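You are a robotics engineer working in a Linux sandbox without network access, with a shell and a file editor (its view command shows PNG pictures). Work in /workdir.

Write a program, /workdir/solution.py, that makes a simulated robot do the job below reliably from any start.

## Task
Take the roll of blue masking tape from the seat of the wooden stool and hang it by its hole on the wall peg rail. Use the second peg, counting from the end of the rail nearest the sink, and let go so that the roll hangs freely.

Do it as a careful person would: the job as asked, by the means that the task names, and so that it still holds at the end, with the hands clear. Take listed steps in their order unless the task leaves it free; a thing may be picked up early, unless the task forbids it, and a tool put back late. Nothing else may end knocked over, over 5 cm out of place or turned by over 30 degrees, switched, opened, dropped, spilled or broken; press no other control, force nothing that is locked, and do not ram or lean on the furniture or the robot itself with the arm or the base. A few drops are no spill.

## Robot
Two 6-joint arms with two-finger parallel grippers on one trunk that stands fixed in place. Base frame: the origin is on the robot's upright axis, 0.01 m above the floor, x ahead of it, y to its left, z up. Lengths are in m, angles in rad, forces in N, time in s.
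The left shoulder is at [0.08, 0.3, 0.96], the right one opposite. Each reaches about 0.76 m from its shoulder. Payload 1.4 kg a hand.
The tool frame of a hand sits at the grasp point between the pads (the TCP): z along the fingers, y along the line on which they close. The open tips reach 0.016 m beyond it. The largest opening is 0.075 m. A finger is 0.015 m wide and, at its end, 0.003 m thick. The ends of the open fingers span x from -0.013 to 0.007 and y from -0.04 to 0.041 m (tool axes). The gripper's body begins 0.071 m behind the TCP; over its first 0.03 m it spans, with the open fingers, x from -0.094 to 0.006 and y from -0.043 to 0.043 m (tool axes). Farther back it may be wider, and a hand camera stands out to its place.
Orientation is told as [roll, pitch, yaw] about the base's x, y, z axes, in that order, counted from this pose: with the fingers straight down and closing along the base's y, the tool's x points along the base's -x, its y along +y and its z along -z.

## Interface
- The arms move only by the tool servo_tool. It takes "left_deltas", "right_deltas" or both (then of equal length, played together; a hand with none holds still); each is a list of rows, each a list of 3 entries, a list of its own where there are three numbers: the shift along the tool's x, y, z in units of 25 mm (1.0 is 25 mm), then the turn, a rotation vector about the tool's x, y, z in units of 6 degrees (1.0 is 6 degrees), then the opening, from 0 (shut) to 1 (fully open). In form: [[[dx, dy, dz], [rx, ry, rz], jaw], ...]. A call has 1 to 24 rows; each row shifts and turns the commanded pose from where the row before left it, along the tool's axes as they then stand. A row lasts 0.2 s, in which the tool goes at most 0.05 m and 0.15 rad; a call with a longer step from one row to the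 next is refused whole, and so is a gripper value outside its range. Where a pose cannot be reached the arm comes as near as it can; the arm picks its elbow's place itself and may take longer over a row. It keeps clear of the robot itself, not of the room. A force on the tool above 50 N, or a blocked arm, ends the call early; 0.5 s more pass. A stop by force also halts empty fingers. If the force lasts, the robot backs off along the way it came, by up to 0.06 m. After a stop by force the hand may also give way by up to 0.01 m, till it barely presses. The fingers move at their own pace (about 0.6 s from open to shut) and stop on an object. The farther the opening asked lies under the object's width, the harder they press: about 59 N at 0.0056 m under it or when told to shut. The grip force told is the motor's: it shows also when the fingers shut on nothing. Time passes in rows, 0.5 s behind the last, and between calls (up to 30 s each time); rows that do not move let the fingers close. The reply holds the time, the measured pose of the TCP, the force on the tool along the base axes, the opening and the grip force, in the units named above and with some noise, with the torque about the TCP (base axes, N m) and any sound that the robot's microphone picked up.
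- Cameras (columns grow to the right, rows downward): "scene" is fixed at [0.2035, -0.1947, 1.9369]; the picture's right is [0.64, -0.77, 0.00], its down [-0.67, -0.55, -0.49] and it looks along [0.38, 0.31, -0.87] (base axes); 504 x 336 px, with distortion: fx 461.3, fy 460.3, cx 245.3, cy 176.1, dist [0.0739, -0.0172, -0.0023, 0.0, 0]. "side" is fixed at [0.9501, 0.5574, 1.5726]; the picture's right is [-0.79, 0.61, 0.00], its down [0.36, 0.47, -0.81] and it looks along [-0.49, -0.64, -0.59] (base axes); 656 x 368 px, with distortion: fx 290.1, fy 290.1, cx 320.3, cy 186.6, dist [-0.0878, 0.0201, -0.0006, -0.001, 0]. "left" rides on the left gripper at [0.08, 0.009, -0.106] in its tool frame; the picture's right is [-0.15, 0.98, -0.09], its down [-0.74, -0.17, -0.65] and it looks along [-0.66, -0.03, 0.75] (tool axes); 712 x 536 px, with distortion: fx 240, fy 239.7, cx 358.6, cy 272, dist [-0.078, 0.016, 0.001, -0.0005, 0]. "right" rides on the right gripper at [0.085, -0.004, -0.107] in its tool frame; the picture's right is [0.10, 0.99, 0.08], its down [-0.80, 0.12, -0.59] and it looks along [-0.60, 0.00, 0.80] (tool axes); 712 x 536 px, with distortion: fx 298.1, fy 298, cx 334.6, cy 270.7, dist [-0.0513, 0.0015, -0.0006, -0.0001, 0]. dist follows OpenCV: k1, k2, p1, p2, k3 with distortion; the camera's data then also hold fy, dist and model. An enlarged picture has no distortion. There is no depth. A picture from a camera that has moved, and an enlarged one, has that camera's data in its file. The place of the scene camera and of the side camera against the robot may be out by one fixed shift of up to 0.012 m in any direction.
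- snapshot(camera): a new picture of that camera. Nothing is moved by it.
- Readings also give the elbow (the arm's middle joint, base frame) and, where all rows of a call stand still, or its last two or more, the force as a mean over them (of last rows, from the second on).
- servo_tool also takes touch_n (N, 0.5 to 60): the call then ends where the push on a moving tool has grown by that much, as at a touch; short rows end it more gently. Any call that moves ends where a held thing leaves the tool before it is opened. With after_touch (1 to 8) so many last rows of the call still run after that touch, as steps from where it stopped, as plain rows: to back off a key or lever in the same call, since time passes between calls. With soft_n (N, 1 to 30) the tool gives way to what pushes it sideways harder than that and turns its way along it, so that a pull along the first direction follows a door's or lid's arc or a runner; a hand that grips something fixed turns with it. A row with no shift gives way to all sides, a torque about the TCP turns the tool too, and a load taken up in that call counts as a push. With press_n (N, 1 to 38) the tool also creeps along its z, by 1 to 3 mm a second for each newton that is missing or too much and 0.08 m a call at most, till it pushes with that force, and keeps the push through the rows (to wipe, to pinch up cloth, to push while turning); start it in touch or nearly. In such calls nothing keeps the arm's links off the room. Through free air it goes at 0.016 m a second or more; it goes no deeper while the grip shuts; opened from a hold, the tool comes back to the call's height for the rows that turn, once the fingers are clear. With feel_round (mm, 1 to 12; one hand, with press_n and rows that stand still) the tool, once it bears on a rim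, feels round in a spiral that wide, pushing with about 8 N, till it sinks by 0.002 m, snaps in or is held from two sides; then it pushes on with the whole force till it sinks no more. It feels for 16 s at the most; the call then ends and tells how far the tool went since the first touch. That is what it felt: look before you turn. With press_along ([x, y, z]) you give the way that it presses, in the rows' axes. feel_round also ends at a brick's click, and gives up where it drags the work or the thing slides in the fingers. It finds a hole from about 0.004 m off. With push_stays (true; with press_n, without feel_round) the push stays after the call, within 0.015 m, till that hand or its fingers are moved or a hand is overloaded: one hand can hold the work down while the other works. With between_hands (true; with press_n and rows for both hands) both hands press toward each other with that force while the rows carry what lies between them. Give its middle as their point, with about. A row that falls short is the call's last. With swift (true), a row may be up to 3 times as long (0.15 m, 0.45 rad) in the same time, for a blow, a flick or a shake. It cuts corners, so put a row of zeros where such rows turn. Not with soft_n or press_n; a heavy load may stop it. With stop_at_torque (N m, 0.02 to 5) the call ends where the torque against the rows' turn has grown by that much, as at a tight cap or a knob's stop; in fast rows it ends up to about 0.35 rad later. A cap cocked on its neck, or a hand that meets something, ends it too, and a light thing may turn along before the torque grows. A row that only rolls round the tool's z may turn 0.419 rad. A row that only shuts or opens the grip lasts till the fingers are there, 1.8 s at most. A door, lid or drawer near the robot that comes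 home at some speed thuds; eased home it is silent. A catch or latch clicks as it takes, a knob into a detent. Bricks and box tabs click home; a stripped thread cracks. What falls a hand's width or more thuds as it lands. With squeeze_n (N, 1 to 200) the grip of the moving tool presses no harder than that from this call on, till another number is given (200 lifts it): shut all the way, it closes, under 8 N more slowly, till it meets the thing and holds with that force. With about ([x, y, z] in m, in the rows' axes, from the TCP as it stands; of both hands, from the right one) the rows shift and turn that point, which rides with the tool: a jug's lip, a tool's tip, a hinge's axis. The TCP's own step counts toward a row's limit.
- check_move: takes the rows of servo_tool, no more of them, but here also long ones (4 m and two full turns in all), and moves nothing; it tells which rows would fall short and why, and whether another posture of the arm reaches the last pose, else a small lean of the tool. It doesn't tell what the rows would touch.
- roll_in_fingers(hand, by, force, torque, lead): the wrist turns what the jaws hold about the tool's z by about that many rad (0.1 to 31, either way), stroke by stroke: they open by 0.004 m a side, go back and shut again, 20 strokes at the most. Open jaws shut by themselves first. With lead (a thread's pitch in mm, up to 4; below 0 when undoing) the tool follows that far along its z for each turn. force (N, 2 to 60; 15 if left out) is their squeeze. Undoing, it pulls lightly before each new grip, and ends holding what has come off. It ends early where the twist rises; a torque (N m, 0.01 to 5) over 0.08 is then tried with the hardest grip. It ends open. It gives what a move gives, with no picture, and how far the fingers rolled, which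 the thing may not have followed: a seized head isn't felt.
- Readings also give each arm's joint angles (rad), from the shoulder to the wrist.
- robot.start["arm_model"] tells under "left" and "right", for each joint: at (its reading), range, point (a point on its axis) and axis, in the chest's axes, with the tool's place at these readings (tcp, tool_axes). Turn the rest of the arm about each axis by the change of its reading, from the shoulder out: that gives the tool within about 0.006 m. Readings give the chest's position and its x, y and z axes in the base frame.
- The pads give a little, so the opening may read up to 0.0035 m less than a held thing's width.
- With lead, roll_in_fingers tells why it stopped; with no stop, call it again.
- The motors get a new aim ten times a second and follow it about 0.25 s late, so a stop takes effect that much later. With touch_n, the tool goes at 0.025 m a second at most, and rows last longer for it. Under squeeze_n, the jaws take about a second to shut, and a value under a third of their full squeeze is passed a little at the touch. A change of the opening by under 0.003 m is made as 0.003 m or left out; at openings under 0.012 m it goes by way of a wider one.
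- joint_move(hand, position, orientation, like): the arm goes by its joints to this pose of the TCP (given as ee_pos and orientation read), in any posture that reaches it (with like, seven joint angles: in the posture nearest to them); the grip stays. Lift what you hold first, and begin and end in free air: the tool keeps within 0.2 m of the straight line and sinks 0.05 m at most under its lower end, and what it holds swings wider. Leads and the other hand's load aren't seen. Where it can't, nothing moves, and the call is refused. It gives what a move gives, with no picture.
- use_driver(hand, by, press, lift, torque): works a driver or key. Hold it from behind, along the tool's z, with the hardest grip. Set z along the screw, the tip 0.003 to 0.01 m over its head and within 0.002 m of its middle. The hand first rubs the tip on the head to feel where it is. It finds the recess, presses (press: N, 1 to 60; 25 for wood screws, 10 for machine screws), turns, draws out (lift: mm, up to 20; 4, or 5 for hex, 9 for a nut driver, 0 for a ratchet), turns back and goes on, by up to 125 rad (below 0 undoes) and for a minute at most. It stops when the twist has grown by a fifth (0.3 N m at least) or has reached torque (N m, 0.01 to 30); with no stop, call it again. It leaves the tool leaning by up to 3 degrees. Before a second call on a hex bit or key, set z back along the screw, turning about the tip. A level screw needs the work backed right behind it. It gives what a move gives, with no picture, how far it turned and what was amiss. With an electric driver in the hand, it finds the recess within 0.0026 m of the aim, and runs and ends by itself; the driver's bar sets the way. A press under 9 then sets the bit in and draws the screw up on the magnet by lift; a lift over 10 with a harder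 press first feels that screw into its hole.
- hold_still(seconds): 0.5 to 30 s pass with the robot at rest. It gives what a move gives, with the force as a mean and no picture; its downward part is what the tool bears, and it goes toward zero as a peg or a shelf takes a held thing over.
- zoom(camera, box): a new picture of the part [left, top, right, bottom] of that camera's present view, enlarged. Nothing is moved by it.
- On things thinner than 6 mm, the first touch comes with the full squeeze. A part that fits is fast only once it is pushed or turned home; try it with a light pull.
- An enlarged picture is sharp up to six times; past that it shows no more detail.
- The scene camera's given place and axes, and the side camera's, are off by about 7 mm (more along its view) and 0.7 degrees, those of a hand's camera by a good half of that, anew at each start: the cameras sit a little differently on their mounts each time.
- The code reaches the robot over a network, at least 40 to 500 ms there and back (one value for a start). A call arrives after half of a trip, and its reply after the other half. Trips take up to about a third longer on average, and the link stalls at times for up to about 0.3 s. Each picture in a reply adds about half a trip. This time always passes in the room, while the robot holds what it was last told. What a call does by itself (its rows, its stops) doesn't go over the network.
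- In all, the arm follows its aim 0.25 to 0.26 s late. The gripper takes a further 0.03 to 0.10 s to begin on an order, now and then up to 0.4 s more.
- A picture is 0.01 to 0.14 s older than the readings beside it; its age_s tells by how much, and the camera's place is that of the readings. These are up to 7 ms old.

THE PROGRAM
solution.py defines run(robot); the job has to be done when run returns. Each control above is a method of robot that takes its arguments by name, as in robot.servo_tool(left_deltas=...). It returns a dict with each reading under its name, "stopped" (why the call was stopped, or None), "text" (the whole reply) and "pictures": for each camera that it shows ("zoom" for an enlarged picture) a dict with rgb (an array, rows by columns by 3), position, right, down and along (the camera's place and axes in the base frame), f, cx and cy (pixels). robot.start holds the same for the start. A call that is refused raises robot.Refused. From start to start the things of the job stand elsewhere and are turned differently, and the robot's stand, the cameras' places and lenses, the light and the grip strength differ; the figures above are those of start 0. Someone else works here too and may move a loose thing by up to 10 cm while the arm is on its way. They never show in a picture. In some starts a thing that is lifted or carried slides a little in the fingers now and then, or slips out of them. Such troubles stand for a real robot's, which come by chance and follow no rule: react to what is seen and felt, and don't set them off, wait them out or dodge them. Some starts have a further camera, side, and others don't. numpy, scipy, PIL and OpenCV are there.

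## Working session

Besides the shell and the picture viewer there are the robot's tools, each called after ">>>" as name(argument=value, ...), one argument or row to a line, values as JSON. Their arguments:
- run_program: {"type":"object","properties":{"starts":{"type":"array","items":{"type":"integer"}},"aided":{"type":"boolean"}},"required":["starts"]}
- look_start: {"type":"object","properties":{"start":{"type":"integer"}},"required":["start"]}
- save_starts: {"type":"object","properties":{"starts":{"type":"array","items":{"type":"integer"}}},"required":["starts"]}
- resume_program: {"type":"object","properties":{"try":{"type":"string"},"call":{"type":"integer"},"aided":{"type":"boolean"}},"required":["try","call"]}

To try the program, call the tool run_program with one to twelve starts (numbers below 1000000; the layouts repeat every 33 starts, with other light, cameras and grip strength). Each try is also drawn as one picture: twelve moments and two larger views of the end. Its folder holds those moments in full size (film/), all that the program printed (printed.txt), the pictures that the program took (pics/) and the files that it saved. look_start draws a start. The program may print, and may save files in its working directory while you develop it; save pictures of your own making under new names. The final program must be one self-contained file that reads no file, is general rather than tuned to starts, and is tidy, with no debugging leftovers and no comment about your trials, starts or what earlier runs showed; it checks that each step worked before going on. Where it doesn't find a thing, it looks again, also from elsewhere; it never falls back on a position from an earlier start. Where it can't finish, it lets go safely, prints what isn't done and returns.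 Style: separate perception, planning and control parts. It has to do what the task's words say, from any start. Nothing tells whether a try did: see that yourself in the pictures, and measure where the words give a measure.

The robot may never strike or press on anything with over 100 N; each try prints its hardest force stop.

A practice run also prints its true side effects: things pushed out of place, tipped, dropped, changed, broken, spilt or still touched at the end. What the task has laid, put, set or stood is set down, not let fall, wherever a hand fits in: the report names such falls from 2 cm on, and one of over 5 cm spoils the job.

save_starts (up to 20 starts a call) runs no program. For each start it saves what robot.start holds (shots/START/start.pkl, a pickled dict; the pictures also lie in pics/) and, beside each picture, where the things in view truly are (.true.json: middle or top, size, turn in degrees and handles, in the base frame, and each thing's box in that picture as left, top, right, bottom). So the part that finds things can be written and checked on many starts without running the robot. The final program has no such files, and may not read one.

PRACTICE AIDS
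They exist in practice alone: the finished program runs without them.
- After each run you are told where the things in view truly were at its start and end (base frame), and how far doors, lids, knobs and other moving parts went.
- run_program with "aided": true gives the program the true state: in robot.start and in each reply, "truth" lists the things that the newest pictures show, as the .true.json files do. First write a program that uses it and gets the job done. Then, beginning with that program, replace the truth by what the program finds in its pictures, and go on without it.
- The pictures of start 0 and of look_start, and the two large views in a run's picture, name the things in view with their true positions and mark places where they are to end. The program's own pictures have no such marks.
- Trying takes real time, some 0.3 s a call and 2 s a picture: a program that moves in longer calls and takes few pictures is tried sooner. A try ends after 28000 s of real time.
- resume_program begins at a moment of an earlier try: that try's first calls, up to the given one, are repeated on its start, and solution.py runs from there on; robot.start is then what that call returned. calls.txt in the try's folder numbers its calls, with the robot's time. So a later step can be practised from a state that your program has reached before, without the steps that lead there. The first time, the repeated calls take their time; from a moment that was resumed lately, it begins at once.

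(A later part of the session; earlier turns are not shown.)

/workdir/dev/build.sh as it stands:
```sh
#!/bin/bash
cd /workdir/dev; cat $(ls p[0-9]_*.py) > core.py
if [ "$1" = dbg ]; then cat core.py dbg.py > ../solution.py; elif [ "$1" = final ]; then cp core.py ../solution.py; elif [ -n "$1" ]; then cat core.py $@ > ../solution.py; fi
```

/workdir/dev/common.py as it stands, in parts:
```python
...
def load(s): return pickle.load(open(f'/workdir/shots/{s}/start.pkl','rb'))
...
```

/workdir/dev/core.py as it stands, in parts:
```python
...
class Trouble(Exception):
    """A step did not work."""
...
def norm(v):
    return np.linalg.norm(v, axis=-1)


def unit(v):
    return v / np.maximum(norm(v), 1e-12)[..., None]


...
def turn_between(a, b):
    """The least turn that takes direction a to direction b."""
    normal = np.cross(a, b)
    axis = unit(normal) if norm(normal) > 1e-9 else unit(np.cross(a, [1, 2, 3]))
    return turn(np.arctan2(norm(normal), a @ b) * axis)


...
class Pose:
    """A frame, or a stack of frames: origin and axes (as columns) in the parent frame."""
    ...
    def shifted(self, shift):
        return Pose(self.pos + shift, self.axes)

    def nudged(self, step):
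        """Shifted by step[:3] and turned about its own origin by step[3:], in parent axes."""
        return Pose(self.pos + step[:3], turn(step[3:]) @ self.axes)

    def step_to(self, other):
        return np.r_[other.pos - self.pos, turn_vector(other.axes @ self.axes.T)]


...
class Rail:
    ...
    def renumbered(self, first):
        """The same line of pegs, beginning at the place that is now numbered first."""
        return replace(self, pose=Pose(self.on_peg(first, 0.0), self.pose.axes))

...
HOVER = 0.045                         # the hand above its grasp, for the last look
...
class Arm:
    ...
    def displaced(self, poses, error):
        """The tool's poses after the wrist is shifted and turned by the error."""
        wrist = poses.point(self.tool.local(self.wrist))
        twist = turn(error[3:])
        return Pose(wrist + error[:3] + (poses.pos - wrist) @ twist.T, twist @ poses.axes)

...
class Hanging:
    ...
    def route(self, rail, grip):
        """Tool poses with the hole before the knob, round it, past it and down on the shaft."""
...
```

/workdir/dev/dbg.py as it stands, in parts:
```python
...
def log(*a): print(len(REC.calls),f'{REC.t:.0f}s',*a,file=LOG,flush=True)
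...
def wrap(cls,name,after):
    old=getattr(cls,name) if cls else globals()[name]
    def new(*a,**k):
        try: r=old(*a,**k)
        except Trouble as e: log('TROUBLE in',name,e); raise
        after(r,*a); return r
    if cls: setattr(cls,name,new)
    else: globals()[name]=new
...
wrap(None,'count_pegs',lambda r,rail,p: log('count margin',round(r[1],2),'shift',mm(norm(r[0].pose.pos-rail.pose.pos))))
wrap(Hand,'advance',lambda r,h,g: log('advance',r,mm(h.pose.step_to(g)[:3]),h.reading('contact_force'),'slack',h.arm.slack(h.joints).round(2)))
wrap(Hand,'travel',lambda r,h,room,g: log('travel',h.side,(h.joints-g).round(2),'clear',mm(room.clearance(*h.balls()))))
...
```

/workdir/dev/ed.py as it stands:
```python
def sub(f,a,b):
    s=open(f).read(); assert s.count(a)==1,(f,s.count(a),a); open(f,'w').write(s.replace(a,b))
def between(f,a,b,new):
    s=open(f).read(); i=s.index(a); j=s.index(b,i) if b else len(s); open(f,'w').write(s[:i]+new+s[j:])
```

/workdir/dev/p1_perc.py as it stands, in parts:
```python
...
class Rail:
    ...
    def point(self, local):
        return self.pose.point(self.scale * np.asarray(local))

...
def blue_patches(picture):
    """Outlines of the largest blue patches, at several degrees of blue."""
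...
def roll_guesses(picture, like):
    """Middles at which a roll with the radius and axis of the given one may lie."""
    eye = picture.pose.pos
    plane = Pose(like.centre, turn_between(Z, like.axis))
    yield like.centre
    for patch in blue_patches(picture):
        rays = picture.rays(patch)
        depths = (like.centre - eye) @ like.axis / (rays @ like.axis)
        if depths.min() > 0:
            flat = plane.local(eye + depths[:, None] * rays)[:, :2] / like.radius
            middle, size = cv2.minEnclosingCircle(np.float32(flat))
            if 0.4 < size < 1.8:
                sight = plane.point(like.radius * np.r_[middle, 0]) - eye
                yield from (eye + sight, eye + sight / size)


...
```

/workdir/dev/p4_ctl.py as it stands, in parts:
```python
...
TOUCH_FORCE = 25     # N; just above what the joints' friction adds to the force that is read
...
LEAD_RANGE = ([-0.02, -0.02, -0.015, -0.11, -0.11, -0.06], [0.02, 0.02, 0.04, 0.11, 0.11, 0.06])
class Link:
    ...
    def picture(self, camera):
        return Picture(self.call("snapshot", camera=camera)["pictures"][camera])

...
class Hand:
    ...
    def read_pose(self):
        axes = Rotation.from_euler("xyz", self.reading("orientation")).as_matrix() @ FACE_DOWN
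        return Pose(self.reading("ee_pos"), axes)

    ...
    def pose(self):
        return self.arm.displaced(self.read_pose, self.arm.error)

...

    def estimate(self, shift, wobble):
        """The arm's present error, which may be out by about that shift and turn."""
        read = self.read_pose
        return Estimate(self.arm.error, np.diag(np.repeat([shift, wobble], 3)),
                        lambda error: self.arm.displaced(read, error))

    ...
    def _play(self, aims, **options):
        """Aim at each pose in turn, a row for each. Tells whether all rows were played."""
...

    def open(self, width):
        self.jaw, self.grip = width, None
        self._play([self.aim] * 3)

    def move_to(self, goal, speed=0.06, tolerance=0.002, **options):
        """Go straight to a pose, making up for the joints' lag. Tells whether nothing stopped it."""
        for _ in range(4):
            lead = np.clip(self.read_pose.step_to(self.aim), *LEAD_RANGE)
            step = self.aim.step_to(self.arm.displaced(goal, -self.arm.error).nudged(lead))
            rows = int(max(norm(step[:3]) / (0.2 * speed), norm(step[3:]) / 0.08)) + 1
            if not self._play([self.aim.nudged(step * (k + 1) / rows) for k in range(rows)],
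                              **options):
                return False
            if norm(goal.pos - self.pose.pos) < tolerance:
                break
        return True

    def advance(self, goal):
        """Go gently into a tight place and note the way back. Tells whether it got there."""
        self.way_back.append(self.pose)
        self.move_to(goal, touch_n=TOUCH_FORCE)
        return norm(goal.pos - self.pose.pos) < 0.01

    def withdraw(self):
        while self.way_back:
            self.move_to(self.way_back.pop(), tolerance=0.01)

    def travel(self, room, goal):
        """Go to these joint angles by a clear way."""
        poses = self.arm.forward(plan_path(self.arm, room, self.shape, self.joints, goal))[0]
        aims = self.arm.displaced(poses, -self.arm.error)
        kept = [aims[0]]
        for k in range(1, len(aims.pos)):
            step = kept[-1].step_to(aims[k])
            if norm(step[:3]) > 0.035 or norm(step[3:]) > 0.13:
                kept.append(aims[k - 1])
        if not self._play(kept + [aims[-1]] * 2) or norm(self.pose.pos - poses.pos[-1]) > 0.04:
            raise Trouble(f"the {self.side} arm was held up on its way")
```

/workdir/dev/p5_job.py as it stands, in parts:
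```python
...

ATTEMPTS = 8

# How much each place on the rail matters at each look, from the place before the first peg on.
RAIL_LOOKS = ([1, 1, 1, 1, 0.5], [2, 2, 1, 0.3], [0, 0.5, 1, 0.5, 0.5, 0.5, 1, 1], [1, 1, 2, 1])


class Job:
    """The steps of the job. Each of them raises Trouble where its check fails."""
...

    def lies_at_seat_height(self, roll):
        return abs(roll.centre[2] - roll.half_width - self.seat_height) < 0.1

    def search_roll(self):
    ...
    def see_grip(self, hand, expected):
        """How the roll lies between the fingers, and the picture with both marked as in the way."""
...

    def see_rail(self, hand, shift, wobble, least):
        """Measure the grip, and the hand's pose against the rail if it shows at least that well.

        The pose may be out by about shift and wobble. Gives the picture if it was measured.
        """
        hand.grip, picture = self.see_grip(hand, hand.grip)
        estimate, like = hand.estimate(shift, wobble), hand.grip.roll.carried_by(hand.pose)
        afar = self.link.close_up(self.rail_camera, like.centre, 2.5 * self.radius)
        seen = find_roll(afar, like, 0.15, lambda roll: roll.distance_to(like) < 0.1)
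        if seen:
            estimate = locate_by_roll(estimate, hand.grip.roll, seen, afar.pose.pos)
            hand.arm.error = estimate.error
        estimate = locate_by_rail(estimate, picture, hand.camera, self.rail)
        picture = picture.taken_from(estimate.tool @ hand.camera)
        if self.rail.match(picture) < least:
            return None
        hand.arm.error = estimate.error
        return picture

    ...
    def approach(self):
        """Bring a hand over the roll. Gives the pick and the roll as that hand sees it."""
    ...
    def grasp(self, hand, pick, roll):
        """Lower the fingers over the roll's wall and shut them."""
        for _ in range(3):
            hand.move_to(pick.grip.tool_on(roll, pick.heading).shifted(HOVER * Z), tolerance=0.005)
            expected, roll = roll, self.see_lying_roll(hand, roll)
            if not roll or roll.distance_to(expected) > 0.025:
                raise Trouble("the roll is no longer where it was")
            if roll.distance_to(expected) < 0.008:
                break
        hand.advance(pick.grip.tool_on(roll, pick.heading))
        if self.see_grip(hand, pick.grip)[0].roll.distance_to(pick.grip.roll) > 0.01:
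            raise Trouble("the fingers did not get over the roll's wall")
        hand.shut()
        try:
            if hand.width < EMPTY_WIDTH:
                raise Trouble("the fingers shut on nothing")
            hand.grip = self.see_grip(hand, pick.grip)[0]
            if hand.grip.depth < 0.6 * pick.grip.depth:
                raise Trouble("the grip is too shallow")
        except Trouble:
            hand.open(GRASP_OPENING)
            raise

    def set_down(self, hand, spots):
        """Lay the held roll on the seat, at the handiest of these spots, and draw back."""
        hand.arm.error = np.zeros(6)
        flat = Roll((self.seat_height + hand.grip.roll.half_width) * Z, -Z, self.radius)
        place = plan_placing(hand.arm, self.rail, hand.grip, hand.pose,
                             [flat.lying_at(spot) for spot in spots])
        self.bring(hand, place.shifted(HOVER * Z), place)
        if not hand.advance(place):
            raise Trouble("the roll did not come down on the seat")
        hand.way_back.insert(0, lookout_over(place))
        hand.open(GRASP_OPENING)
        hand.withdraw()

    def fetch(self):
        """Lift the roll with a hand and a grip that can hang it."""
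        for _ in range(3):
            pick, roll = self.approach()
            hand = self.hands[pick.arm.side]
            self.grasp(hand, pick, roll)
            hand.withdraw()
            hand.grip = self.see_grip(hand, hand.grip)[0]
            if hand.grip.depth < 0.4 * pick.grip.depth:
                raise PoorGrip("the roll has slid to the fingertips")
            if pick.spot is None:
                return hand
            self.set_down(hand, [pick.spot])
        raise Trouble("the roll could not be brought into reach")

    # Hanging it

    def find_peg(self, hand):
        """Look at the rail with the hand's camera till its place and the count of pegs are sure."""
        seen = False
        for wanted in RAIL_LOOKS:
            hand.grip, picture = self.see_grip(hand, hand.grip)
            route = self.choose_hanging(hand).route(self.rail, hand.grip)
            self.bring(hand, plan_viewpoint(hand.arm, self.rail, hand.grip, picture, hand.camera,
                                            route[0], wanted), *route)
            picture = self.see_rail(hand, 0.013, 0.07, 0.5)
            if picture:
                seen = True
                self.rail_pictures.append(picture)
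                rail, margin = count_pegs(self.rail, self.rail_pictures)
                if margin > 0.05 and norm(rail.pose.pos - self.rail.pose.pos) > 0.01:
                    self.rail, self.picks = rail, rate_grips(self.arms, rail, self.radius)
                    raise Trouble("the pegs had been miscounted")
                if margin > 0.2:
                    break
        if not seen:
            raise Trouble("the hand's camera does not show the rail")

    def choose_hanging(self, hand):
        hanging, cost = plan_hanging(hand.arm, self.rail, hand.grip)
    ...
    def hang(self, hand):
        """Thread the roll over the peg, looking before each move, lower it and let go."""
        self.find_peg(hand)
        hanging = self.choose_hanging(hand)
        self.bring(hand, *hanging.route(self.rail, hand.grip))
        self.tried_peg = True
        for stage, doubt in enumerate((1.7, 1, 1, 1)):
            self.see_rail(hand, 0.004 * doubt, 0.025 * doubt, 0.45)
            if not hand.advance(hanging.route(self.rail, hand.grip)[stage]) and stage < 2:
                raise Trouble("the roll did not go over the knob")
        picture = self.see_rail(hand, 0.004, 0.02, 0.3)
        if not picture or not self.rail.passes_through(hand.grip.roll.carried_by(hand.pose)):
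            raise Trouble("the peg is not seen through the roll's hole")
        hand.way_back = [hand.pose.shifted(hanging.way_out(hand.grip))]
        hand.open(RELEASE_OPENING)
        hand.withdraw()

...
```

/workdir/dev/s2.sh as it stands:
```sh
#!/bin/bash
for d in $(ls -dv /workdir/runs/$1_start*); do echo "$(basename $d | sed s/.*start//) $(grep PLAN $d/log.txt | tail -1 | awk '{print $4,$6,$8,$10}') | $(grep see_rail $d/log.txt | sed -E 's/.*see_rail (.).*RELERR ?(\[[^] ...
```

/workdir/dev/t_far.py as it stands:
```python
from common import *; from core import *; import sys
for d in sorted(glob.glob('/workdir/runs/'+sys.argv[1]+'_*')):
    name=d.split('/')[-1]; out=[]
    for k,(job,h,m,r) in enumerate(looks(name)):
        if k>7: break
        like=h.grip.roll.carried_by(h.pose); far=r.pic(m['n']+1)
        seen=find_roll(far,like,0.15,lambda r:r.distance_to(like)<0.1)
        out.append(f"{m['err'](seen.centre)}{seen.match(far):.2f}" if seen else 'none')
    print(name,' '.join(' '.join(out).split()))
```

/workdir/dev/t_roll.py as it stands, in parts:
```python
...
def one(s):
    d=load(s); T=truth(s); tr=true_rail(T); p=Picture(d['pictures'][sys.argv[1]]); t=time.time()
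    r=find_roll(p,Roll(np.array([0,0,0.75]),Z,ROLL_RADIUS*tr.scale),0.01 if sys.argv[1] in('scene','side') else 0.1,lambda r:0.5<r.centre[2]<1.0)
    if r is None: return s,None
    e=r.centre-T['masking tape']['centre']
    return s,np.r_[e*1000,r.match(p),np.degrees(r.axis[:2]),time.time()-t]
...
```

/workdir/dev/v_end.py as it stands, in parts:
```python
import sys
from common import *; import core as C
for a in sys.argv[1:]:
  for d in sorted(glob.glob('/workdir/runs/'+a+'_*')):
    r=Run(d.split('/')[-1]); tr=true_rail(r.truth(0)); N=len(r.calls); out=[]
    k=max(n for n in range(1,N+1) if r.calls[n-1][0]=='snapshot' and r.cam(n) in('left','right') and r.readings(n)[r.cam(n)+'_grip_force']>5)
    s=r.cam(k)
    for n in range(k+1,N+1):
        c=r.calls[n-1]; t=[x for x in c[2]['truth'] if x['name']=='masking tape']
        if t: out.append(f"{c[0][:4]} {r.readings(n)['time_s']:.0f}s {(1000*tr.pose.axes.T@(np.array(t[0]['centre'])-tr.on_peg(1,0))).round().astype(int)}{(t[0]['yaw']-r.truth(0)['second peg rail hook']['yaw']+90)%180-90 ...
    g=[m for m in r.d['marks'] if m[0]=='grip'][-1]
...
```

```bash
cd /workdir/dev && python - <<'E'
from ed import *
between('p4_ctl.py','    def open(self, width):','    def withdraw(self):','''    def open(self, width):
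        """Open by degrees, so that the roll settles without a jolt."""
        self.grip = None
        for opening in *(self.width + np.array([0.001, 0.0042, 0.0074, 0.015])), width:
            self.jaw = opening
            self._play([self.aim] * 2)

    def _head_for(self, goal, lead, **options):
        step = self.aim.step_to(self.arm.displaced(goal, -self.arm.error).nudged(lead))
        rows = int(max(norm(step[:3]) / 0.012, norm(step[3:]) / 0.08)) + 1
        return self._play([self.aim.nudged(step * (k + 1) / rows) for k in range(rows)], **options)

    def is_at(self, goal, tolerance):
        return norm(goal.pos - self.pose.pos) < tolerance

    def move_to(self, goal, tolerance, **options):
        """Go straight to a pose, making up for the joints' lag."""
        for _ in range(4):
            lead = np.clip(self.read_pose.step_to(self.aim), *LEAD_RANGE)
            if not self._head_for(goal, lead, **options) or self.is_at(goal, tolerance):
                return

    def advance(self, goal):
        """Go gently into a tight place and note the way back."""
        self.way_back.append(self.pose)
        self.move_to(goal, 0.002, touch_n=TOUCH_FORCE)

    def lower(self, goal):
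        """The same with no allowance for sag, so that a support there bears just the load."""
        self.way_back.append(self.pose)
        self._head_for(goal, np.zeros(6), touch_n=TOUCH_FORCE)

''')
sub('p4_ctl.py','self.move_to(self.way_back.pop(), tolerance=0.01)','self.move_to(self.way_back.pop(), 0.01)')
sub('p4_ctl.py','norm(self.pose.pos - poses.pos[-1]) > 0.04','not self.is_at(poses[-1], 0.04)')
sub('p5_job.py','.shifted(HOVER * Z), tolerance=0.005)','.shifted(HOVER * Z), 0.005)')
sub('p5_job.py','''        if not hand.advance(place):
''','''        hand.lower(place)
        if not hand.is_at(place, 0.02):
''')
between('p5_job.py','    def fetch(self):','    # Hanging it','''    def fetch(self):
        """Lift the roll with a hand and a grip that can hang it."""
        for _ in range(4):
            pick, roll = self.approach()
            hand = self.hands[pick.arm.side]
            self.grasp(hand, pick, roll)
            hand.withdraw()
            hand.grip = self.see_grip(hand, hand.grip)[0]
            if hand.grip.depth < 0.4 * pick.grip.depth:
                self.set_down(hand, [hand.pose.point(hand.grip.frame.pos)])
            elif pick.spot is not None:
                self.set_down(hand, [pick.spot])
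            else:
                return hand
        raise Trouble("no hand got a grip that can hang the roll")

''')
sub('p5_job.py','        seen = False\n',''); sub('p5_job.py','                seen = True\n','')
sub('p5_job.py','''                    break
        if not seen:
            raise Trouble("the hand's camera does not show the rail")
''','''                    return
        raise Trouble("the hand's camera does not show where the rail begins")
''')
between('p5_job.py','        for stage, doubt in','        picture = self.see_rail(hand, 0.004, 0.02, 0.3)','''        for stage, move in enumerate([hand.advance] * 3 + [hand.lower]):
            self.see_rail(hand, SMALL_DOUBT if stage else FAIR_DOUBT, 0.45)
            goal = hanging.route(self.rail, hand.grip)[stage]
            move(goal)
            if stage < 2 and not hand.is_at(goal, 0.01):
                raise Trouble("the roll did not go over the knob")
''')
sub('p5_job.py','self.see_rail(hand, 0.004, 0.02, 0.3)','self.see_rail(hand, SMALL_DOUBT, 0.3)')
sub('p5_job.py','self.see_rail(hand, 0.013, 0.07, 0.5)','self.see_rail(hand, GREAT_DOUBT, 0.5)')
sub('p5_job.py','def see_rail(self, hand, shift, wobble, least)','def see_rail(self, hand, doubt, least)')
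sub('p5_job.py','The pose may be out by about shift and wobble. Gives the picture if it was measured.',"Gives the picture of the hand's camera if it does.")
sub('p5_job.py','hand.estimate(shift, wobble)','hand.estimate(doubt)')
sub('p5_job.py','ATTEMPTS = 8\n','''ATTEMPTS = 8

# The shift and turn by which the wrist may be out: unseen, after a long move and after a short one.
GREAT_DOUBT, FAIR_DOUBT, SMALL_DOUBT = (0.013, 0.07), (0.007, 0.04), (0.004, 0.025)
''')
sub('p4_ctl.py','def estimate(self, shift, wobble):','def estimate(self, doubt):'); sub('p4_ctl.py','np.repeat([shift, wobble], 3)','np.repeat(doubt, 3)')
between('p1_perc.py','    plane = Pose(like.centre, turn_between(Z, like.axis))','        if depths.min() > 0:','''    yield like.centre
    for patch, normal in itertools.product(blue_patches(picture),
                                           (like.axis, unit(like.centre - eye))):
        plane = Pose(like.centre, turn_between(Z, normal))
        rays = picture.rays(patch)
        depths = (like.centre - eye) @ normal / (rays @ normal)
''')
sub('dbg.py',"wrap(Hand,'advance',lambda r,h,g: log('advance',r,","for nm in 'advance','lower': wrap(Hand,nm,lambda r,h,g,nm=nm: log(nm,h.is_at(g,0.01),")
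E
./build.sh dbg; export OMP_NUM_THREADS=1; python t_far.py 015 | cut -c1-170; python t_roll.py scene; python t_roll.py left | cut -c1-200
```

```text
015_start110 [ 2 -4 2]0.95 [ 4 -5 7]0.85 [ 3 -5 7]0.85 [ 3 -4 5]0.90 [ 2 -4 4]0.83 [ 2 -4 3]0.84
015_start111 [ 2 -5 7]0.86 [ 2 -7 6]0.85 [ 2 -7 7]0.85 [ 1 -7 6]0.85 [ 2 -6 5]0.79 [ 1 -5 4]0.77
015_start112 [ 0 -5 2]0.95 [ 3 -4 7]0.86 [ 2 -5 7]0.84 [ 2 -4 6]0.90 [ 3 -4 5]0.84 [ 2 -4 4]0.83
015_start113 [ 0 -6 9]0.83 [-1 -4 2]0.85 [ 0 -4 3]0.86 [ 0 -3 1]0.85 [ 1 -3 2]0.84 [ 1 -3 2]0.81
015_start114 [-3 -6 8]0.90 [ 0 -3 1]0.89 [ 0 -3 1]0.89 [ 0 -3 1]0.89 [ 0 -3 1]0.85 [ 1 -2 0]0.85
015_start115 [ 5 -8 13]0.90 [ 1 -5 5]0.89 [ 2 -4 4]0.89 [ 2 -5 4]0.89 [ 1 -5 3]0.89 [ 1 -5 4]0.89
015_start116 [ 1 -6 4]0.88 [ 1 -6 2]0.89 [ 1 -6 3]0.90 [ 2 -5 4]0.90 [ 1 -5 3]0.90 [ 2 -6 4]0.90
015_start117 [-1 -7 -3]0.94 [ 1 -6 2]0.95 [ 1 -1 12]0.85 [ 1 -2 14]0.90 [-1 -4 2]0.79 [ 0 -4 3]0.82 [ 0 -4 4]0.83
015_start118 [ 3 -9 7]0.95 [ 4 -7 7]0.84 [ 5 -7 8]0.85 [ 3 -5 5]0.83 [ 3 -5 5]0.82 [ 3 -5 4]0.80
015_start119 [ 0 -9 -1]0.71 [ 1 -4 3]0.85 [ 0 -4 2]0.85 [ 1 -3 3]0.86 [ 1 -2 1]0.85 [ 1 -2 2]0.81
015_start120 [-1 -9 4]0.87 [ 0 -7 2]0.89 [ 1 -7 4]0.89 [ 1 -8 4]0.89 [ 0 -7 5]0.89 [ 0 -7 5]0.89
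015_start121 [-1 -7 2]0.88 [ 0 -6 1]0.84 [ 1 -7 2]0.84 [ 0 -7 4]0.90 [ 1 -6 4]0.85 [ 1 -6 3]0.80


53
[ 3.74 -0.99 -1.77  0.99 -0.03 -0.01  0.27]
[ 9.34  8.67 13.39  0.04  0.03  0.03  0.05]
[-23.27 -25.61 -47.37   0.81  -0.08  -0.06   0.23]
[21.82 14.08 25.13  1.    0.05  0.07  0.43]
6 7 8 16 [ 86.07 -65.77 -37.23   0.69  -1.2    6.38   0.07]
22 23 24 [ 83.61 -89.78 -47.91   0.86  -2.7    3.52   0.1 ]
25 27 [ 32.21 -88.16 -30.66   0.57  -1.83   2.87   0.07]
31 [1948.54 2159.99 -223.84    0.84    4.5     2.52    0.1 ]
39 40 41 55 57 64 [1659.53 1991.75 -161.1     0.49    4.51    1.02    0.13]
73 88 90 97 

33
[-1.72 -2.26 -4.09  0.77 -0.37  0.05  0.17]
[11.54 10.01 11.83  0.2   2.33  2.38  0.04]
[-23.14 -25.85 -41.56   0.46  -5.87  -5.41   0.14]
[36.37 27.08 28.77  1.    4.46  5.48  0.29]
```

>>> run_program(
  starts=[121,100,115,122,123,124,125,126,127,128,129,130],
  aided=true,
)

```text
start 121: the program ran to its end; ended at 109 s after 58 calls; force stops 0; side effects: none; picture: runs/021_start121/film.png
truly, at the start (base frame, m): masking tape middle [0.545, -0.237, 0.815], turned -56.0 degrees; second peg rail hook top [0.661, -0.528, 1.419], turned -141.0 degrees; bar stool middle [0.579, -0.31, 0.402], turned 130.0 degrees
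truly, at the end (base frame, m): masking tape middle [0.658, -0.525, 1.377], turned -121.0 degrees; second peg rail hook top [0.661, -0.528, 1.419], turned -141.0 degrees
A step failed: the roll is no longer where it was.
The roll hangs on the second peg.

start 100: the program ran to its end; ended at 124 s after 53 calls; force stops 0; side effects: none; picture: runs/021_start100/film.png
truly, at the start (base frame, m): masking tape middle [0.546, 0.068, 0.796], turned -17.0 degrees; second peg rail hook top [0.661, -0.192, 1.388], turned -134.0 degrees
truly, at the end (base frame, m): masking tape middle [0.662, -0.193, 1.345], turned -32.0 degrees; second peg rail hook top [0.661, -0.192, 1.388], turned -134.0 degrees
The roll hangs on the second peg.

start 115: the program ran to its end; ended at 157 s after 74 calls; force stops 0; side effects: none; picture: runs/021_start115/film.png
truly, at the start (base frame, m): masking tape middle [0.586, -0.091, 0.803], turned -22.0 degrees; second peg rail hook top [0.661, -0.341, 1.403], turned -136.0 degrees; bar stool middle [0.551, -0.133, 0.394], turned 134.0 degrees
truly, at the end (base frame, m): masking tape middle [0.677, -0.354, 1.358], turned 41.0 degrees; second peg rail hook top [0.661, -0.341, 1.403], turned -136.0 degrees
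The roll hangs on the second peg.

start 122: the program ran to its end; ended at 90 s after 46 calls; force stops 0; side effects: none; picture: runs/021_start122/film.png
truly, at the start (base frame, m): masking tape middle [0.642, -0.146, 0.811], turned -115.0 degrees; second peg rail hook top [0.642, -0.359, 1.413], turned -132.0 degrees; bar stool middle [0.538, -0.143, 0.4], turned 146.0 degrees; cotton rag middle [0.77, 0.456, 0.982], its own corners [[0.757, 0.643, 0.982], [0.587, 0.451, 0.982], [0.78, 0.278, 0.982], [0.95, 0.469, 0.982]], 100% lying open
truly, at the end (base frame, m): masking tape middle [0.659, -0.373, 1.367], turned -133.0 degrees; second peg rail hook top [0.642, -0.359, 1.413], turned -132.0 degrees; cotton rag middle [0.77, 0.456, 0.982], its own corners [[0.757, 0.643, 0.982], [0.587, 0.451, 0.982], [0.78, 0.278, 0.982], [0.95, 0.469, 0.982]], 100% lying open
The roll hangs on the second peg.

start 123: the program ran to its end; ended at 104 s after 53 calls; force stops 0; side effects: none; picture: runs/021_start123/film.png
truly, at the start (base frame, m): masking tape middle [0.582, -0.224, 0.809], turned -17.0 degrees; second peg rail hook top [0.542, -0.529, 1.415], turned -179.0 degrees; bar stool middle [0.605, -0.317, 0.395], turned 92.0 degrees
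truly, at the end (base frame, m): masking tape middle [0.541, -0.539, 1.369], turned -2.0 degrees; second peg rail hook top [0.542, -0.529, 1.415], turned -179.0 degrees
The roll hangs on the second peg.

start 124: the program ran to its end; ended at 101 s after 48 calls; force stops 0; side effects: none; picture: runs/021_start124/film.png
truly, at the start (base frame, m): masking tape middle [0.576, 0.126, 0.784], turned -19.0 degrees; second peg rail hook top [0.651, -0.049, 1.365], turned -134.0 degrees; bar stool middle [0.558, 0.139, 0.388], turned 134.0 degrees
truly, at the end (base frame, m): masking tape middle [0.644, -0.043, 1.324], turned 3.0 degrees; second peg rail hook top [0.651, -0.049, 1.365], turned -134.0 degrees
The roll hangs on the second peg.

start 125: the program ran to its end; ended at 93 s after 46 calls; force stops 0; side effects: none; picture: runs/021_start125/film.png
truly, at the start (base frame, m): masking tape middle [0.502, 0.038, 0.778], turned -64.0 degrees; second peg rail hook top [0.654, -0.164, 1.36], turned -140.0 degrees
truly, at the end (base frame, m): masking tape middle [0.667, -0.18, 1.317], turned -136.0 degrees; second peg rail hook top [0.654, -0.164, 1.36], turned -140.0 degrees
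The roll hangs on the second peg.

start 126: the program ran to its end; ended at 149 s after 87 calls; force stops 0; side effects: none; picture: runs/021_start126/film.png
truly, at the start (base frame, m): masking tape middle [0.553, -0.043, 0.797], turned -104.0 degrees; second peg rail hook top [0.662, -0.179, 1.391], turned -133.0 degrees; bar stool middle [0.554, 0.022, 0.391], turned 137.0 degrees
truly, at the end (base frame, m): masking tape middle [0.655, -0.172, 1.35], turned -118.0 degrees; second peg rail hook top [0.662, -0.179, 1.391], turned -133.0 degrees; bar stool middle [0.554, 0.022, 0.391], turned 137.0 degrees
A step failed: the roll is no longer where it was.
The roll hangs on the second peg.

start 127: the program ran to its end; ended at 152 s after 74 calls; force stops 0; side effects: none; picture: runs/021_start127/film.png
truly, at the start (base frame, m): masking tape middle [0.475, 0.12, 0.795], turned -147.0 degrees; second peg rail hook top [0.617, -0.041, 1.391], turned -132.0 degrees; bar stool middle [0.523, 0.146, 0.388], turned 135.0 degrees
truly, at the end (base frame, m): masking tape middle [0.627, -0.048, 1.346], turned -136.0 degrees; second peg rail hook top [0.617, -0.041, 1.391], turned -132.0 degrees
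A step failed: the roll slipped out of the fingers.
A step failed: the roll slipped out of the fingers.
The roll hangs on the second peg.

start 128: the program ran to its end; ended at 97 s after 46 calls; force stops 0; side effects: none; picture: runs/021_start128/film.png
truly, at the start (base frame, m): masking tape middle [0.57, 0.142, 0.721], turned 12.0 degrees; second peg rail hook top [0.603, -0.039, 1.253], turned -134.0 degrees; bar stool middle [0.498, 0.15, 0.358], turned 138.0 degrees
truly, at the end (base frame, m): masking tape middle [0.608, -0.044, 1.214], turned 35.0 degrees; second peg rail hook top [0.603, -0.039, 1.253], turned -134.0 degrees
The roll hangs on the second peg.

start 129: the program ran to its end; ended at 103 s after 50 calls; force stops 0; side effects: none; picture: runs/021_start129/film.png
truly, at the start (base frame, m): masking tape middle [0.538, 0.108, 0.686], turned 107.0 degrees; second peg rail hook top [0.641, -0.145, 1.205], turned -138.0 degrees
truly, at the end (base frame, m): masking tape middle [0.636, -0.14, 1.168], turned 50.0 degrees; second peg rail hook top [0.641, -0.145, 1.205], turned -138.0 degrees
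The roll hangs on the second peg.

start 130: the program ran to its end; ended at 92 s after 47 calls; force stops 0; side effects: none; picture: runs/021_start130/film.png
truly, at the start (base frame, m): masking tape middle [0.2, -0.688, 0.81], turned 36.0 degrees; second peg rail hook top [0.004, -0.708, 1.413], turned 131.0 degrees
truly, at the end (base frame, m): masking tape middle [-0.001, -0.712, 1.368], turned -38.0 degrees; second peg rail hook top [0.004, -0.708, 1.413], turned 131.0 degrees
The roll hangs on the second peg.
```

```bash
cd /workdir/dev && ./s2.sh 021; OMP_NUM_THREADS=1 python v_end.py 021 | sed -E 's/(serv|zoom|hold) [0-9]+s //g'; grep -h " lower" ../runs/021_*/log.txt; for s in 115 126 127; do echo == $s; grep -E "grip change|TROUBLE|PLAN|open" ../runs/021_start$s/log.txt | cut -c1-120; done
```

```text
100 right -32.0 -1.0 4.1 | T[3 -8 -2] T[1 -5 -1] T[2 -6 0] T[1 -5 0] T[1 -5 1] T[1 -4 0]  | 0.86 0.88 0.89 0.85 0.77 0.85 | far 6 | 0.55 1.14 
115 right -32.0 -1.0 1.09 | T[2 -4 -1] T[0 -4 0] T[0 -4 1] T[0 -4 1] T[0 -3 1] T[1 -3 0]  | 0.83 0.94 0.9 0.86 0.98 0.85 | far 6 | 0.42 1.21 
121 right -24.0 1.0 5.94 | T[0 -7 -2] T[0 -4 -2] T[0 -6 -1] T[0 -4 -1] T[0 -3 0] T[-1 -4 -1]  | 0.86 0.77 0.86 0.76 0.81 0.73 | far 6 | 0.43 1.19 
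122 right -32.0 -1.0 3.93 | T[3 -4 0] T[2 -4 1] T[1 -5 0] T[1 -4 0] T[1 -3 0] T[1 -4 0]  | 0.88 0.84 0.95 0.86 0.89 0.82 | far 6 | 0.09 0.57 
123 right -24.0 -1.0 0.92 | T[-1 -6 4] T[-1 -4 3] T[-1 -5 4] T[-1 -3 2] T[0 -5 1] T[0 -4 1]  | 0.85 0.94 0.97 0.72 0.81 0.7 | far 6 | 1.12 1.53 
124 left -24.0 1.0 4.75 | T[-3 -5 -1] T[0 -5 1] T[0 -5 1] T[-1 -3 2] T[0 -4 2] T[1 -3 0]  | 0.84 0.92 0.94 0.85 0.95 0.81 | far 6 | 0.62 1.88 
125 right -32.0 -1.0 2.29 | T[2 -2 0] T[1 -3 0] T[2 -2 0] T[1 -3 0] T[1 -3 1] T[1 -3 1]  | 0.83 0.88 0.91 0.8 0.84 0.87 | far 6 | 0.38 0.75 
126 right 16.0 1.0 1.36 | T[-1 -6 1] T[-1 -3 0] T[-1 -4 0] T[-1 -4 0] T[-1 -3 0] T[0 -4 0]  | 0.83 0.83 0.74 0.8 0.86 0.8 | far 6 | 0.73 1.42 
     12 13s PLAN left lean 40.1 side 1.0 cost 6.76 spot [ 0.473 -0.016  0.799]
127 left -16.0 1.0 2.19 | T[-1 -4 1] T[0 -5 0] T[0 -5 1] T[0 -4 1] T[-1 -4 1] T[0 -4 0]  | 0.85 0.93 0.98 0.88 0.88 0.87 | far 6 | 0.8 0.97 
     14 26s STOP stopped in row 2 (left hand): the held thing left the tool; the commanded pose is now the measured one [0.0, -0.5, -0.
     14 26s TROUBLE in fetch the roll slipped out of the fingers
     29 50s STOP stopped in row 4 (left hand): the held thing left the tool; the commanded pose is now the measured one [-0.9, 0.1, -1.
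     29 50s TROUBLE in fetch the roll slipped out of the fingers
128 left 8.0 -1.0 0.23 | T[1 -5 0] T[0 -4 0] T[0 -4 1] T[0 -3 1] T[1 -3 0] T[1 -3 0]  | 0.85 0.75 0.75 0.82 0.82 0.83 | far 6 | 1.02 1.07 
129 left -0.0 1.0 1.21 | T[2 -3 0] T[1 -2 1] T[0 -2 1] T[0 -1 1] T[-1 -2 1] T[-1 -2 1]  | 0.77 0.81 0.85 0.87 0.75 0.69 | far 6 | 0.9 1.55 
130 right -16.0 -1.0 0.18 | T[3 -5 0] T[3 -4 1] T[3 -5 1] T[2 -4 1] T[2 -4 0] T[3 -4 0]  | 0.85 0.95 0.98 0.83 0.9 0.82 | far 6 | 1.21 1.73 
100 [-0.24  0.94  0.26] [ -6 -36 -22]84 | [ -4 -38 -26]79 | [ 1 -34 -29]-66 | [ 1 -34 -29]-66 | [ 0 -34 -30]-78 | [ 0 -34 -30]-78 | [ 0 -34 -30]-78 | [ 0 -34 -30]-78 | [ 0 -34 -30]-78
115 [-0.21  0.96  0.19] [ -7 -30 -25]21 | [ 1 -30 -30]7 | [ 1 -30 -30]7 | [ -1 -15 -32]-3 | [ -2 -15 -32]-3 | [ -2 -15 -32]-3 | [ -2 -15 -32]-3 | [ -2 -15 -32]-3 | [ -2 -15 -32]-3
121 [-0.19  0.95  0.25] [ 6 -47 -15]17 | [ -2 -43 -28]19 | [ -3 -40 -29]20 | [ -2 -39 -29]20 | [ 0 -40 -29]20 | [ 0 -40 -29]20 | [ 0 -40 -29]20 | [ 0 -40 -29]20 | [ 0 -40 -29]20
122 [-0.12  0.99  0.01] [ -3 -34 -28]6 | [ 0 -13 -32]-2 | [ -1 -14 -33]-1 | [ -1 -14 -33]-1 | [ -1 -14 -33]-1 | [ -1 -14 -33]-1 | [ -1 -14 -33]-1 | [ -1 -14 -33]-1 | [ -1 -14 -33]-1
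123 [-0.14  0.98  0.12] [ -1 -34 -27]10 | [ 2 -39 -28]3 | [ 8 -44 -23]4 | [ 8 -45 -26]-4 | [ 6 -44 -28]-2 | [ 1 -26 -33]-3 | [ 1 -26 -33]-3 | [ 1 -26 -33]-3 | [ 1 -26 -33]-3 | [ 1 -26 -33]-3
124 [-0.14  0.96  0.24] [ 5 -46 -16]-45 | [ 2 -46 -22]-8 | [ 2 -46 -23]7 | [ -4 -43 -29]80 | [ -1 -42 -29]-36 | [ 0 -43 -29]-31 | [ 1 -44 -29]-43 | [ 1 -44 -29]-43 | [ 1 -44 -29]-43 | [ 1 -44 -29]-43
125 [-0.34  0.93  0.13] [ -3 -38 -26]6 | [ 5 -13 -31]4 | [ 2 -14 -31]4 | [ -1 -14 -31]4 | [ 0 -14 -31]4 | [ 0 -14 -31]4 | [ 0 -14 -31]4 | [ 0 -14 -31]4 | [ 0 -14 -31]4
126 [-0.11  0.98  0.13] [ -3 -41 -25]13 | [ 0 -43 -25]18 | [ 0 -43 -26]18 | [ 0 -42 -27]17 | [ -1 -44 -28]15 | [ -1 -44 -28]15 | [ 0 -45 -28]15 | [ 0 -45 -28]15 | [ 0 -45 -28]15
127 [-0.01  0.97  0.23] [ 6 -34 -22]11 | [ 1 -37 -27]15 | [ 1 -37 -27]15 | [ -1 -37 -30]7 | [ -2 -26 -31]-8 | [ -1 -23 -32]-4 | [ -1 -23 -32]-4 | [ -1 -23 -32]-4 | [ -1 -23 -32]-4
128 [ 0.01  1.   -0.01] [ 0 -29 -23]-6 | [ -1 -30 -26]-17 | [ 1 -39 -25]-14 | [ 1 -39 -26]-25 | [ 0 -26 -28]-12 | [ 0 -24 -28]-11 | [ 0 -24 -28]-11 | [ 0 -24 -28]-11 | [ 0 -24 -28]-11
129 [-0.1   0.99 -0.01] [ -4 -35 -25]8 | [ -2 -39 -24]8 | [ 1 -37 -26]10 | [ 0 -38 -26]10 | [ 0 -38 -26]10 | [ 0 -38 -26]10 | [ 0 -38 -26]8 | [ 0 -38 -26]8 | [ 0 -38 -26]8 | [ 0 -38 -26]8
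130 [-0.    1.    0.01] [ -5 -34 -28]-1 | [ -6 -32 -30]1 | [ -5 -32 -31]8 | [ -2 -31 -32]10 | [ 0 -29 -32]11 | [ 0 -29 -32]11 | [ 0 -29 -32]11 | [ 0 -29 -32]11 | [ 0 -29 -32]11
43 101s lower True [-2 -2  0] [5.3 1.8 2.9] slack 0.31
17 33s lower True [ 3 -1 -2] [-2.6 -0.3  0.5] slack 0.43
64 135s lower True [-5 -3  1] [13.8  1.9  7.2] slack 0.37
48 91s lower True [ 3  3 -5] [-1.6  0.  -0.3] slack 0.27
36 72s lower True [-2 -1  0] [6.4 0.2 5.7] slack 0.47
42 82s lower True [-1 -2  1] [ 7.4 -0.2  3.9] slack 0.41
37 79s lower True [ 4  1 -5] [-1.5 -0.2 -1. ] slack 0.11
36 76s lower True [ 0 -1  1] [1.7 1.4 0.1] slack 0.37
31 48s lower True [ 0  1 -6] [-0.4  0.   3.9] slack 0.45
77 132s lower True [-2 -3  0] [10.4  3.8  6.1] slack 0.36
64 132s lower True [2 2 0] [-0.6 -1.4  1.5] slack 0.28
36 78s lower True [ 1 -1 -2] [-0.1 -0.1  1.4] slack 0.43
39 82s lower True [-2 -5  1] [ 0.9 -0.3  1.5] slack 0.27
37 74s lower True [-1  2  1] [ 2.2 -3.1  3.8] slack 0.42
== 115
3 0s PLAN right lean -32.0 side -1.0 cost 1.09 spot None
10 19s   grip change [ 3  1 -1] [0.9 0.2] depth 25 match 0.81 w 0.0621
12 22s   grip change [-1  2 -2] [ 0.8 -0.5] depth 25 match 0.81 w 0.0195
15 27s   grip change [-7 -2 19] [-3.7  0.5] depth 6 match 0.87 w 0.0186
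22 41s open 0.062
28 46s PLAN right lean -32.0 side -1.0 cost 1.09 spot None
37 62s   grip change [ 1 -1 -2] [ 0.3 -0.3] depth 25 match 0.85 w 0.0618
39 65s   grip change [-3  1 -3] [ 0.7 -1.1] depth 25 match 0.86 w 0.0198
49 90s   grip change [-2  0 -1] [-6.  -1.8] depth 25 match 0.78 w 0.0189
71 150s open 0.05
== 126
3 0s PLAN right lean -32.0 side -1.0 cost 1.77 spot None
8 13s TROUBLE in fetch the roll is no longer where it was
12 13s PLAN left lean 40.1 side 1.0 cost 6.76 spot [ 0.473 -0.016  0.799]
24 38s   grip change [-1 -1  3] [-1.8 -2. ] depth 9 match 0.8 w 0.0621
26 40s   grip change [ 6 -4  6] [ 0.4 -6.6] depth 10 match 0.76 w 0.023
29 43s   grip change [1 0 1] [ 1.3 -1.9] depth 11 match 0.78 w 0.0223
36 54s open 0.062
41 58s PLAN right lean 16.0 side 1.0 cost 1.36 spot None
51 77s   grip change [0 0 0] [ 0.5 -0.4] depth 24 match 0.83 w 0.0621
53 79s   grip change [-3 -2  2] [ 1.2 -0.6] depth 22 match 0.82 w 0.0235
56 82s   grip change [1 0 2] [ 1.9 -1.5] depth 22 match 0.81 w 0.0228
84 144s open 0.05
== 127
3 0s PLAN left lean -16.0 side 1.0 cost 2.19 spot None
10 19s   grip change [2 1 1] [1.3 0.1] depth 23 match 0.85 w 0.0621
12 21s   grip change [-3 -1 -2] [0.5 1.9] depth 23 match 0.81 w 0.0198
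14 26s TROUBLE in fetch the roll slipped out of the fingers
17 26s PLAN left lean -16.0 side 1.0 cost 2.19 spot None
26 45s   grip change [ 1  0 -1] [0.5 0. ] depth 25 match 0.88 w 0.0621
28 48s   grip change [-3 -1 -1] [0.6 0.6] depth 24 match 0.85 w 0.0186
29 50s TROUBLE in fetch the roll slipped out of the fingers
32 50s PLAN left lean -16.0 side 1.0 cost 2.19 spot None
40 67s   grip change [ 1  0 -2] [0.4 0.5] depth 25 match 0.87 w 0.0621
42 70s   grip change [-2 -1 -2] [0.3 1.6] depth 24 match 0.85 w 0.0177
49 83s   grip change [1 1 4] [ 3.1 -0.1] depth 21 match 0.79 w 0.0168
71 146s open 0.05
```

```bash
cd /workdir/dev && python - <<'E'
from ed import *
sub('p5_job.py','''    def lies_at_seat_height(self, roll):
        return abs(roll.centre[2] - roll.half_width - self.seat_height) < 0.1
''','''    def may_lie_on_seat(self, roll):
        return (abs(roll.centre[2] - roll.half_width - self.seat_height) < 0.1
                and norm(roll.centre[:2]) < 1.1)
''')
s=open('p5_job.py').read().replace('lies_at_seat_height','may_lie_on_seat'); open('p5_job.py','w').write(s)
E
cat > inj1.py <<'E'
_fr=Job.find_rail
def fr(job):
    r,c,p=_fr(job); k=1 if int(r.pose.pos[2]*1e4)%2 else -1; log('INJECT miscount',k)
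    return r.renumbered(k),c,[]
Job.find_rail=fr
E
cat > inj2.py <<'E'
_f=find_roll
def find_roll(p,*a):
    return None if norm(p.pose.pos-REC.start['pictures']['scene']['position'])<0.01 else _f(p,*a)
E
./build.sh dbg.py inj1.py
```

```text
(no output)
```

>>> run_program(
  starts=[131,132,133,139,144,152,154,159],
  aided=true,
)

```text
start 131: the program ran to its end; ended at 108 s after 56 calls; force stops 0; side effects: none; picture: runs/022_start131/film.png
truly, at the start (base frame, m): masking tape middle [0.473, 0.231, 0.793], turned -127.0 degrees; second peg rail hook top [0.584, -0.049, 1.388], turned -141.0 degrees; bar stool middle [0.504, 0.168, 0.387], turned 133.0 degrees
truly, at the end (base frame, m): masking tape middle [0.574, -0.037, 1.347], turned -132.0 degrees; second peg rail hook top [0.584, -0.049, 1.388], turned -141.0 degrees
A step failed: the pegs had been miscounted.
The roll hangs on the second peg.

start 132: the program ran to its end; ended at 118 s after 59 calls; force stops 0; side effects: none; picture: runs/022_start132/film.png
truly, at the start (base frame, m): masking tape middle [0.564, 0.21, 0.709], turned 33.0 degrees; second peg rail hook top [0.638, -0.069, 1.246], turned -134.0 degrees; bar stool middle [0.549, 0.125, 0.342], turned 139.0 degrees
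truly, at the end (base frame, m): masking tape middle [0.65, -0.082, 1.205], turned 41.0 degrees; second peg rail hook top [0.638, -0.069, 1.246], turned -134.0 degrees
A step failed: the pegs had been miscounted.
The roll hangs on the second peg.

start 133: the program ran to its end; ended at 100 s after 53 calls; force stops 0; side effects: none; picture: runs/022_start133/film.png
truly, at the start (base frame, m): masking tape middle [0.546, 0.068, 0.796], turned -17.0 degrees; second peg rail hook top [0.661, -0.192, 1.388], turned -134.0 degrees
truly, at the end (base frame, m): masking tape middle [0.661, -0.193, 1.345], turned -16.0 degrees; second peg rail hook top [0.661, -0.192, 1.388], turned -134.0 degrees
A step failed: the pegs had been miscounted.
The roll hangs on the second peg.

start 139: the program ran to its end; ended at 108 s after 54 calls; force stops 0; side effects: none; picture: runs/022_start139/film.png
truly, at the start (base frame, m): masking tape middle [0.471, 0.508, 0.809], turned 132.0 degrees; second peg rail hook top [0.625, 0.387, 1.41], turned -90.0 degrees; bar stool middle [0.405, 0.471, 0.399], turned 175.0 degrees; cotton rag middle [0.174, 1.076, 0.98], its own corners [[0.039, 1.206, 0.98], [0.042, 0.95, 0.98], [0.3, 0.951, 0.98], [0.298, 1.206, 0.98]], 100% lying open; storage jar middle [0.357, 1.032, 1.033], turned -59.0 degrees
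truly, at the end (base frame, m): masking tape middle [0.625, 0.389, 1.366], turned 76.0 degrees; second peg rail hook top [0.625, 0.387, 1.41], turned -90.0 degrees
A step failed: the pegs had been miscounted.
The roll hangs on the second peg.

start 144: the program ran to its end; ended at 14 s after 17 calls; force stops 0; side effects: none; picture: runs/022_start144/film.png
truly, at the start (base frame, m): masking tape middle [0.502, 0.147, 0.803], turned -163.0 degrees; second peg rail hook top [0.624, -0.155, 1.396], turned -141.0 degrees; bar stool middle [0.552, 0.062, 0.398], turned 128.0 degrees
truly, at the end (base frame, m): masking tape middle [0.502, 0.147, 0.803], turned -163.0 degrees; second peg rail hook top [0.624, -0.155, 1.396], turned -141.0 degrees; bar stool middle [0.552, 0.062, 0.398], turned 128.0 degrees
A step failed: the peg is out of reach.
A step failed: the peg is out of reach.
A step failed: the peg is out of reach.
A step failed: the peg is out of reach.
A step failed: the peg is out of reach.
A step failed: the peg is out of reach.
A step failed: the peg is out of reach.
A step failed: the peg is out of reach.
Not done: the roll does not hang on the second peg, as no attempt left it there.

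start 152: the program ran to its end; ended at 134 s after 64 calls; force stops 0; side effects: none; picture: runs/022_start152/film.png
truly, at the start (base frame, m): masking tape middle [0.478, 0.025, 0.705], turned -169.0 degrees; second peg rail hook top [0.606, -0.104, 1.227], turned -137.0 degrees
truly, at the end (base frame, m): masking tape middle [0.618, -0.119, 1.187], turned -142.0 degrees; second peg rail hook top [0.606, -0.104, 1.227], turned -137.0 degrees
A step failed: the pegs had been miscounted.
The roll hangs on the second peg.

start 154: the program ran to its end; ended at 15 s after 17 calls; force stops 0; side effects: none; picture: runs/022_start154/film.png
truly, at the start (base frame, m): masking tape middle [0.545, -0.237, 0.815], turned -56.0 degrees; second peg rail hook top [0.661, -0.528, 1.419], turned -141.0 degrees; bar stool middle [0.579, -0.31, 0.402], turned 130.0 degrees
truly, at the end (base frame, m): masking tape middle [0.545, -0.237, 0.815], turned -56.0 degrees; second peg rail hook top [0.661, -0.528, 1.419], turned -141.0 degrees; bar stool middle [0.579, -0.31, 0.402], turned 130.0 degrees
A step failed: the peg is out of reach.
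A step failed: the peg is out of reach.
A step failed: the peg is out of reach.
A step failed: the peg is out of reach.
A step failed: the peg is out of reach.
A step failed: the peg is out of reach.
A step failed: the peg is out of reach.
A step failed: the peg is out of reach.
Not done: the roll does not hang on the second peg, as no attempt left it there.

start 159: the program ran to its end; ended at 86 s after 44 calls; force stops 0; side effects: none; picture: runs/022_start159/film.png
truly, at the start (base frame, m): masking tape middle [0.553, -0.043, 0.797], turned -104.0 degrees; second peg rail hook top [0.662, -0.179, 1.391], turned -133.0 degrees; bar stool middle [0.554, 0.022, 0.391], turned 137.0 degrees
truly, at the end (base frame, m): masking tape middle [0.63, 0.005, 0.797], turned -112.0 degrees; second peg rail hook top [0.662, -0.179, 1.391], turned -133.0 degrees; bar stool middle [0.554, 0.022, 0.391], turned 137.0 degrees
A step failed: the roll is no longer where it was.
A step failed: the grip is too shallow.
A step failed: the roll is out of reach.
A step failed: the roll is out of reach.
A step failed: the roll is out of reach.
A step failed: the roll is out of reach.
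A step failed: the roll is out of reach.
A step failed: the roll is out of reach.
Not done: the roll does not hang on the second peg, as no attempt left it there.
```

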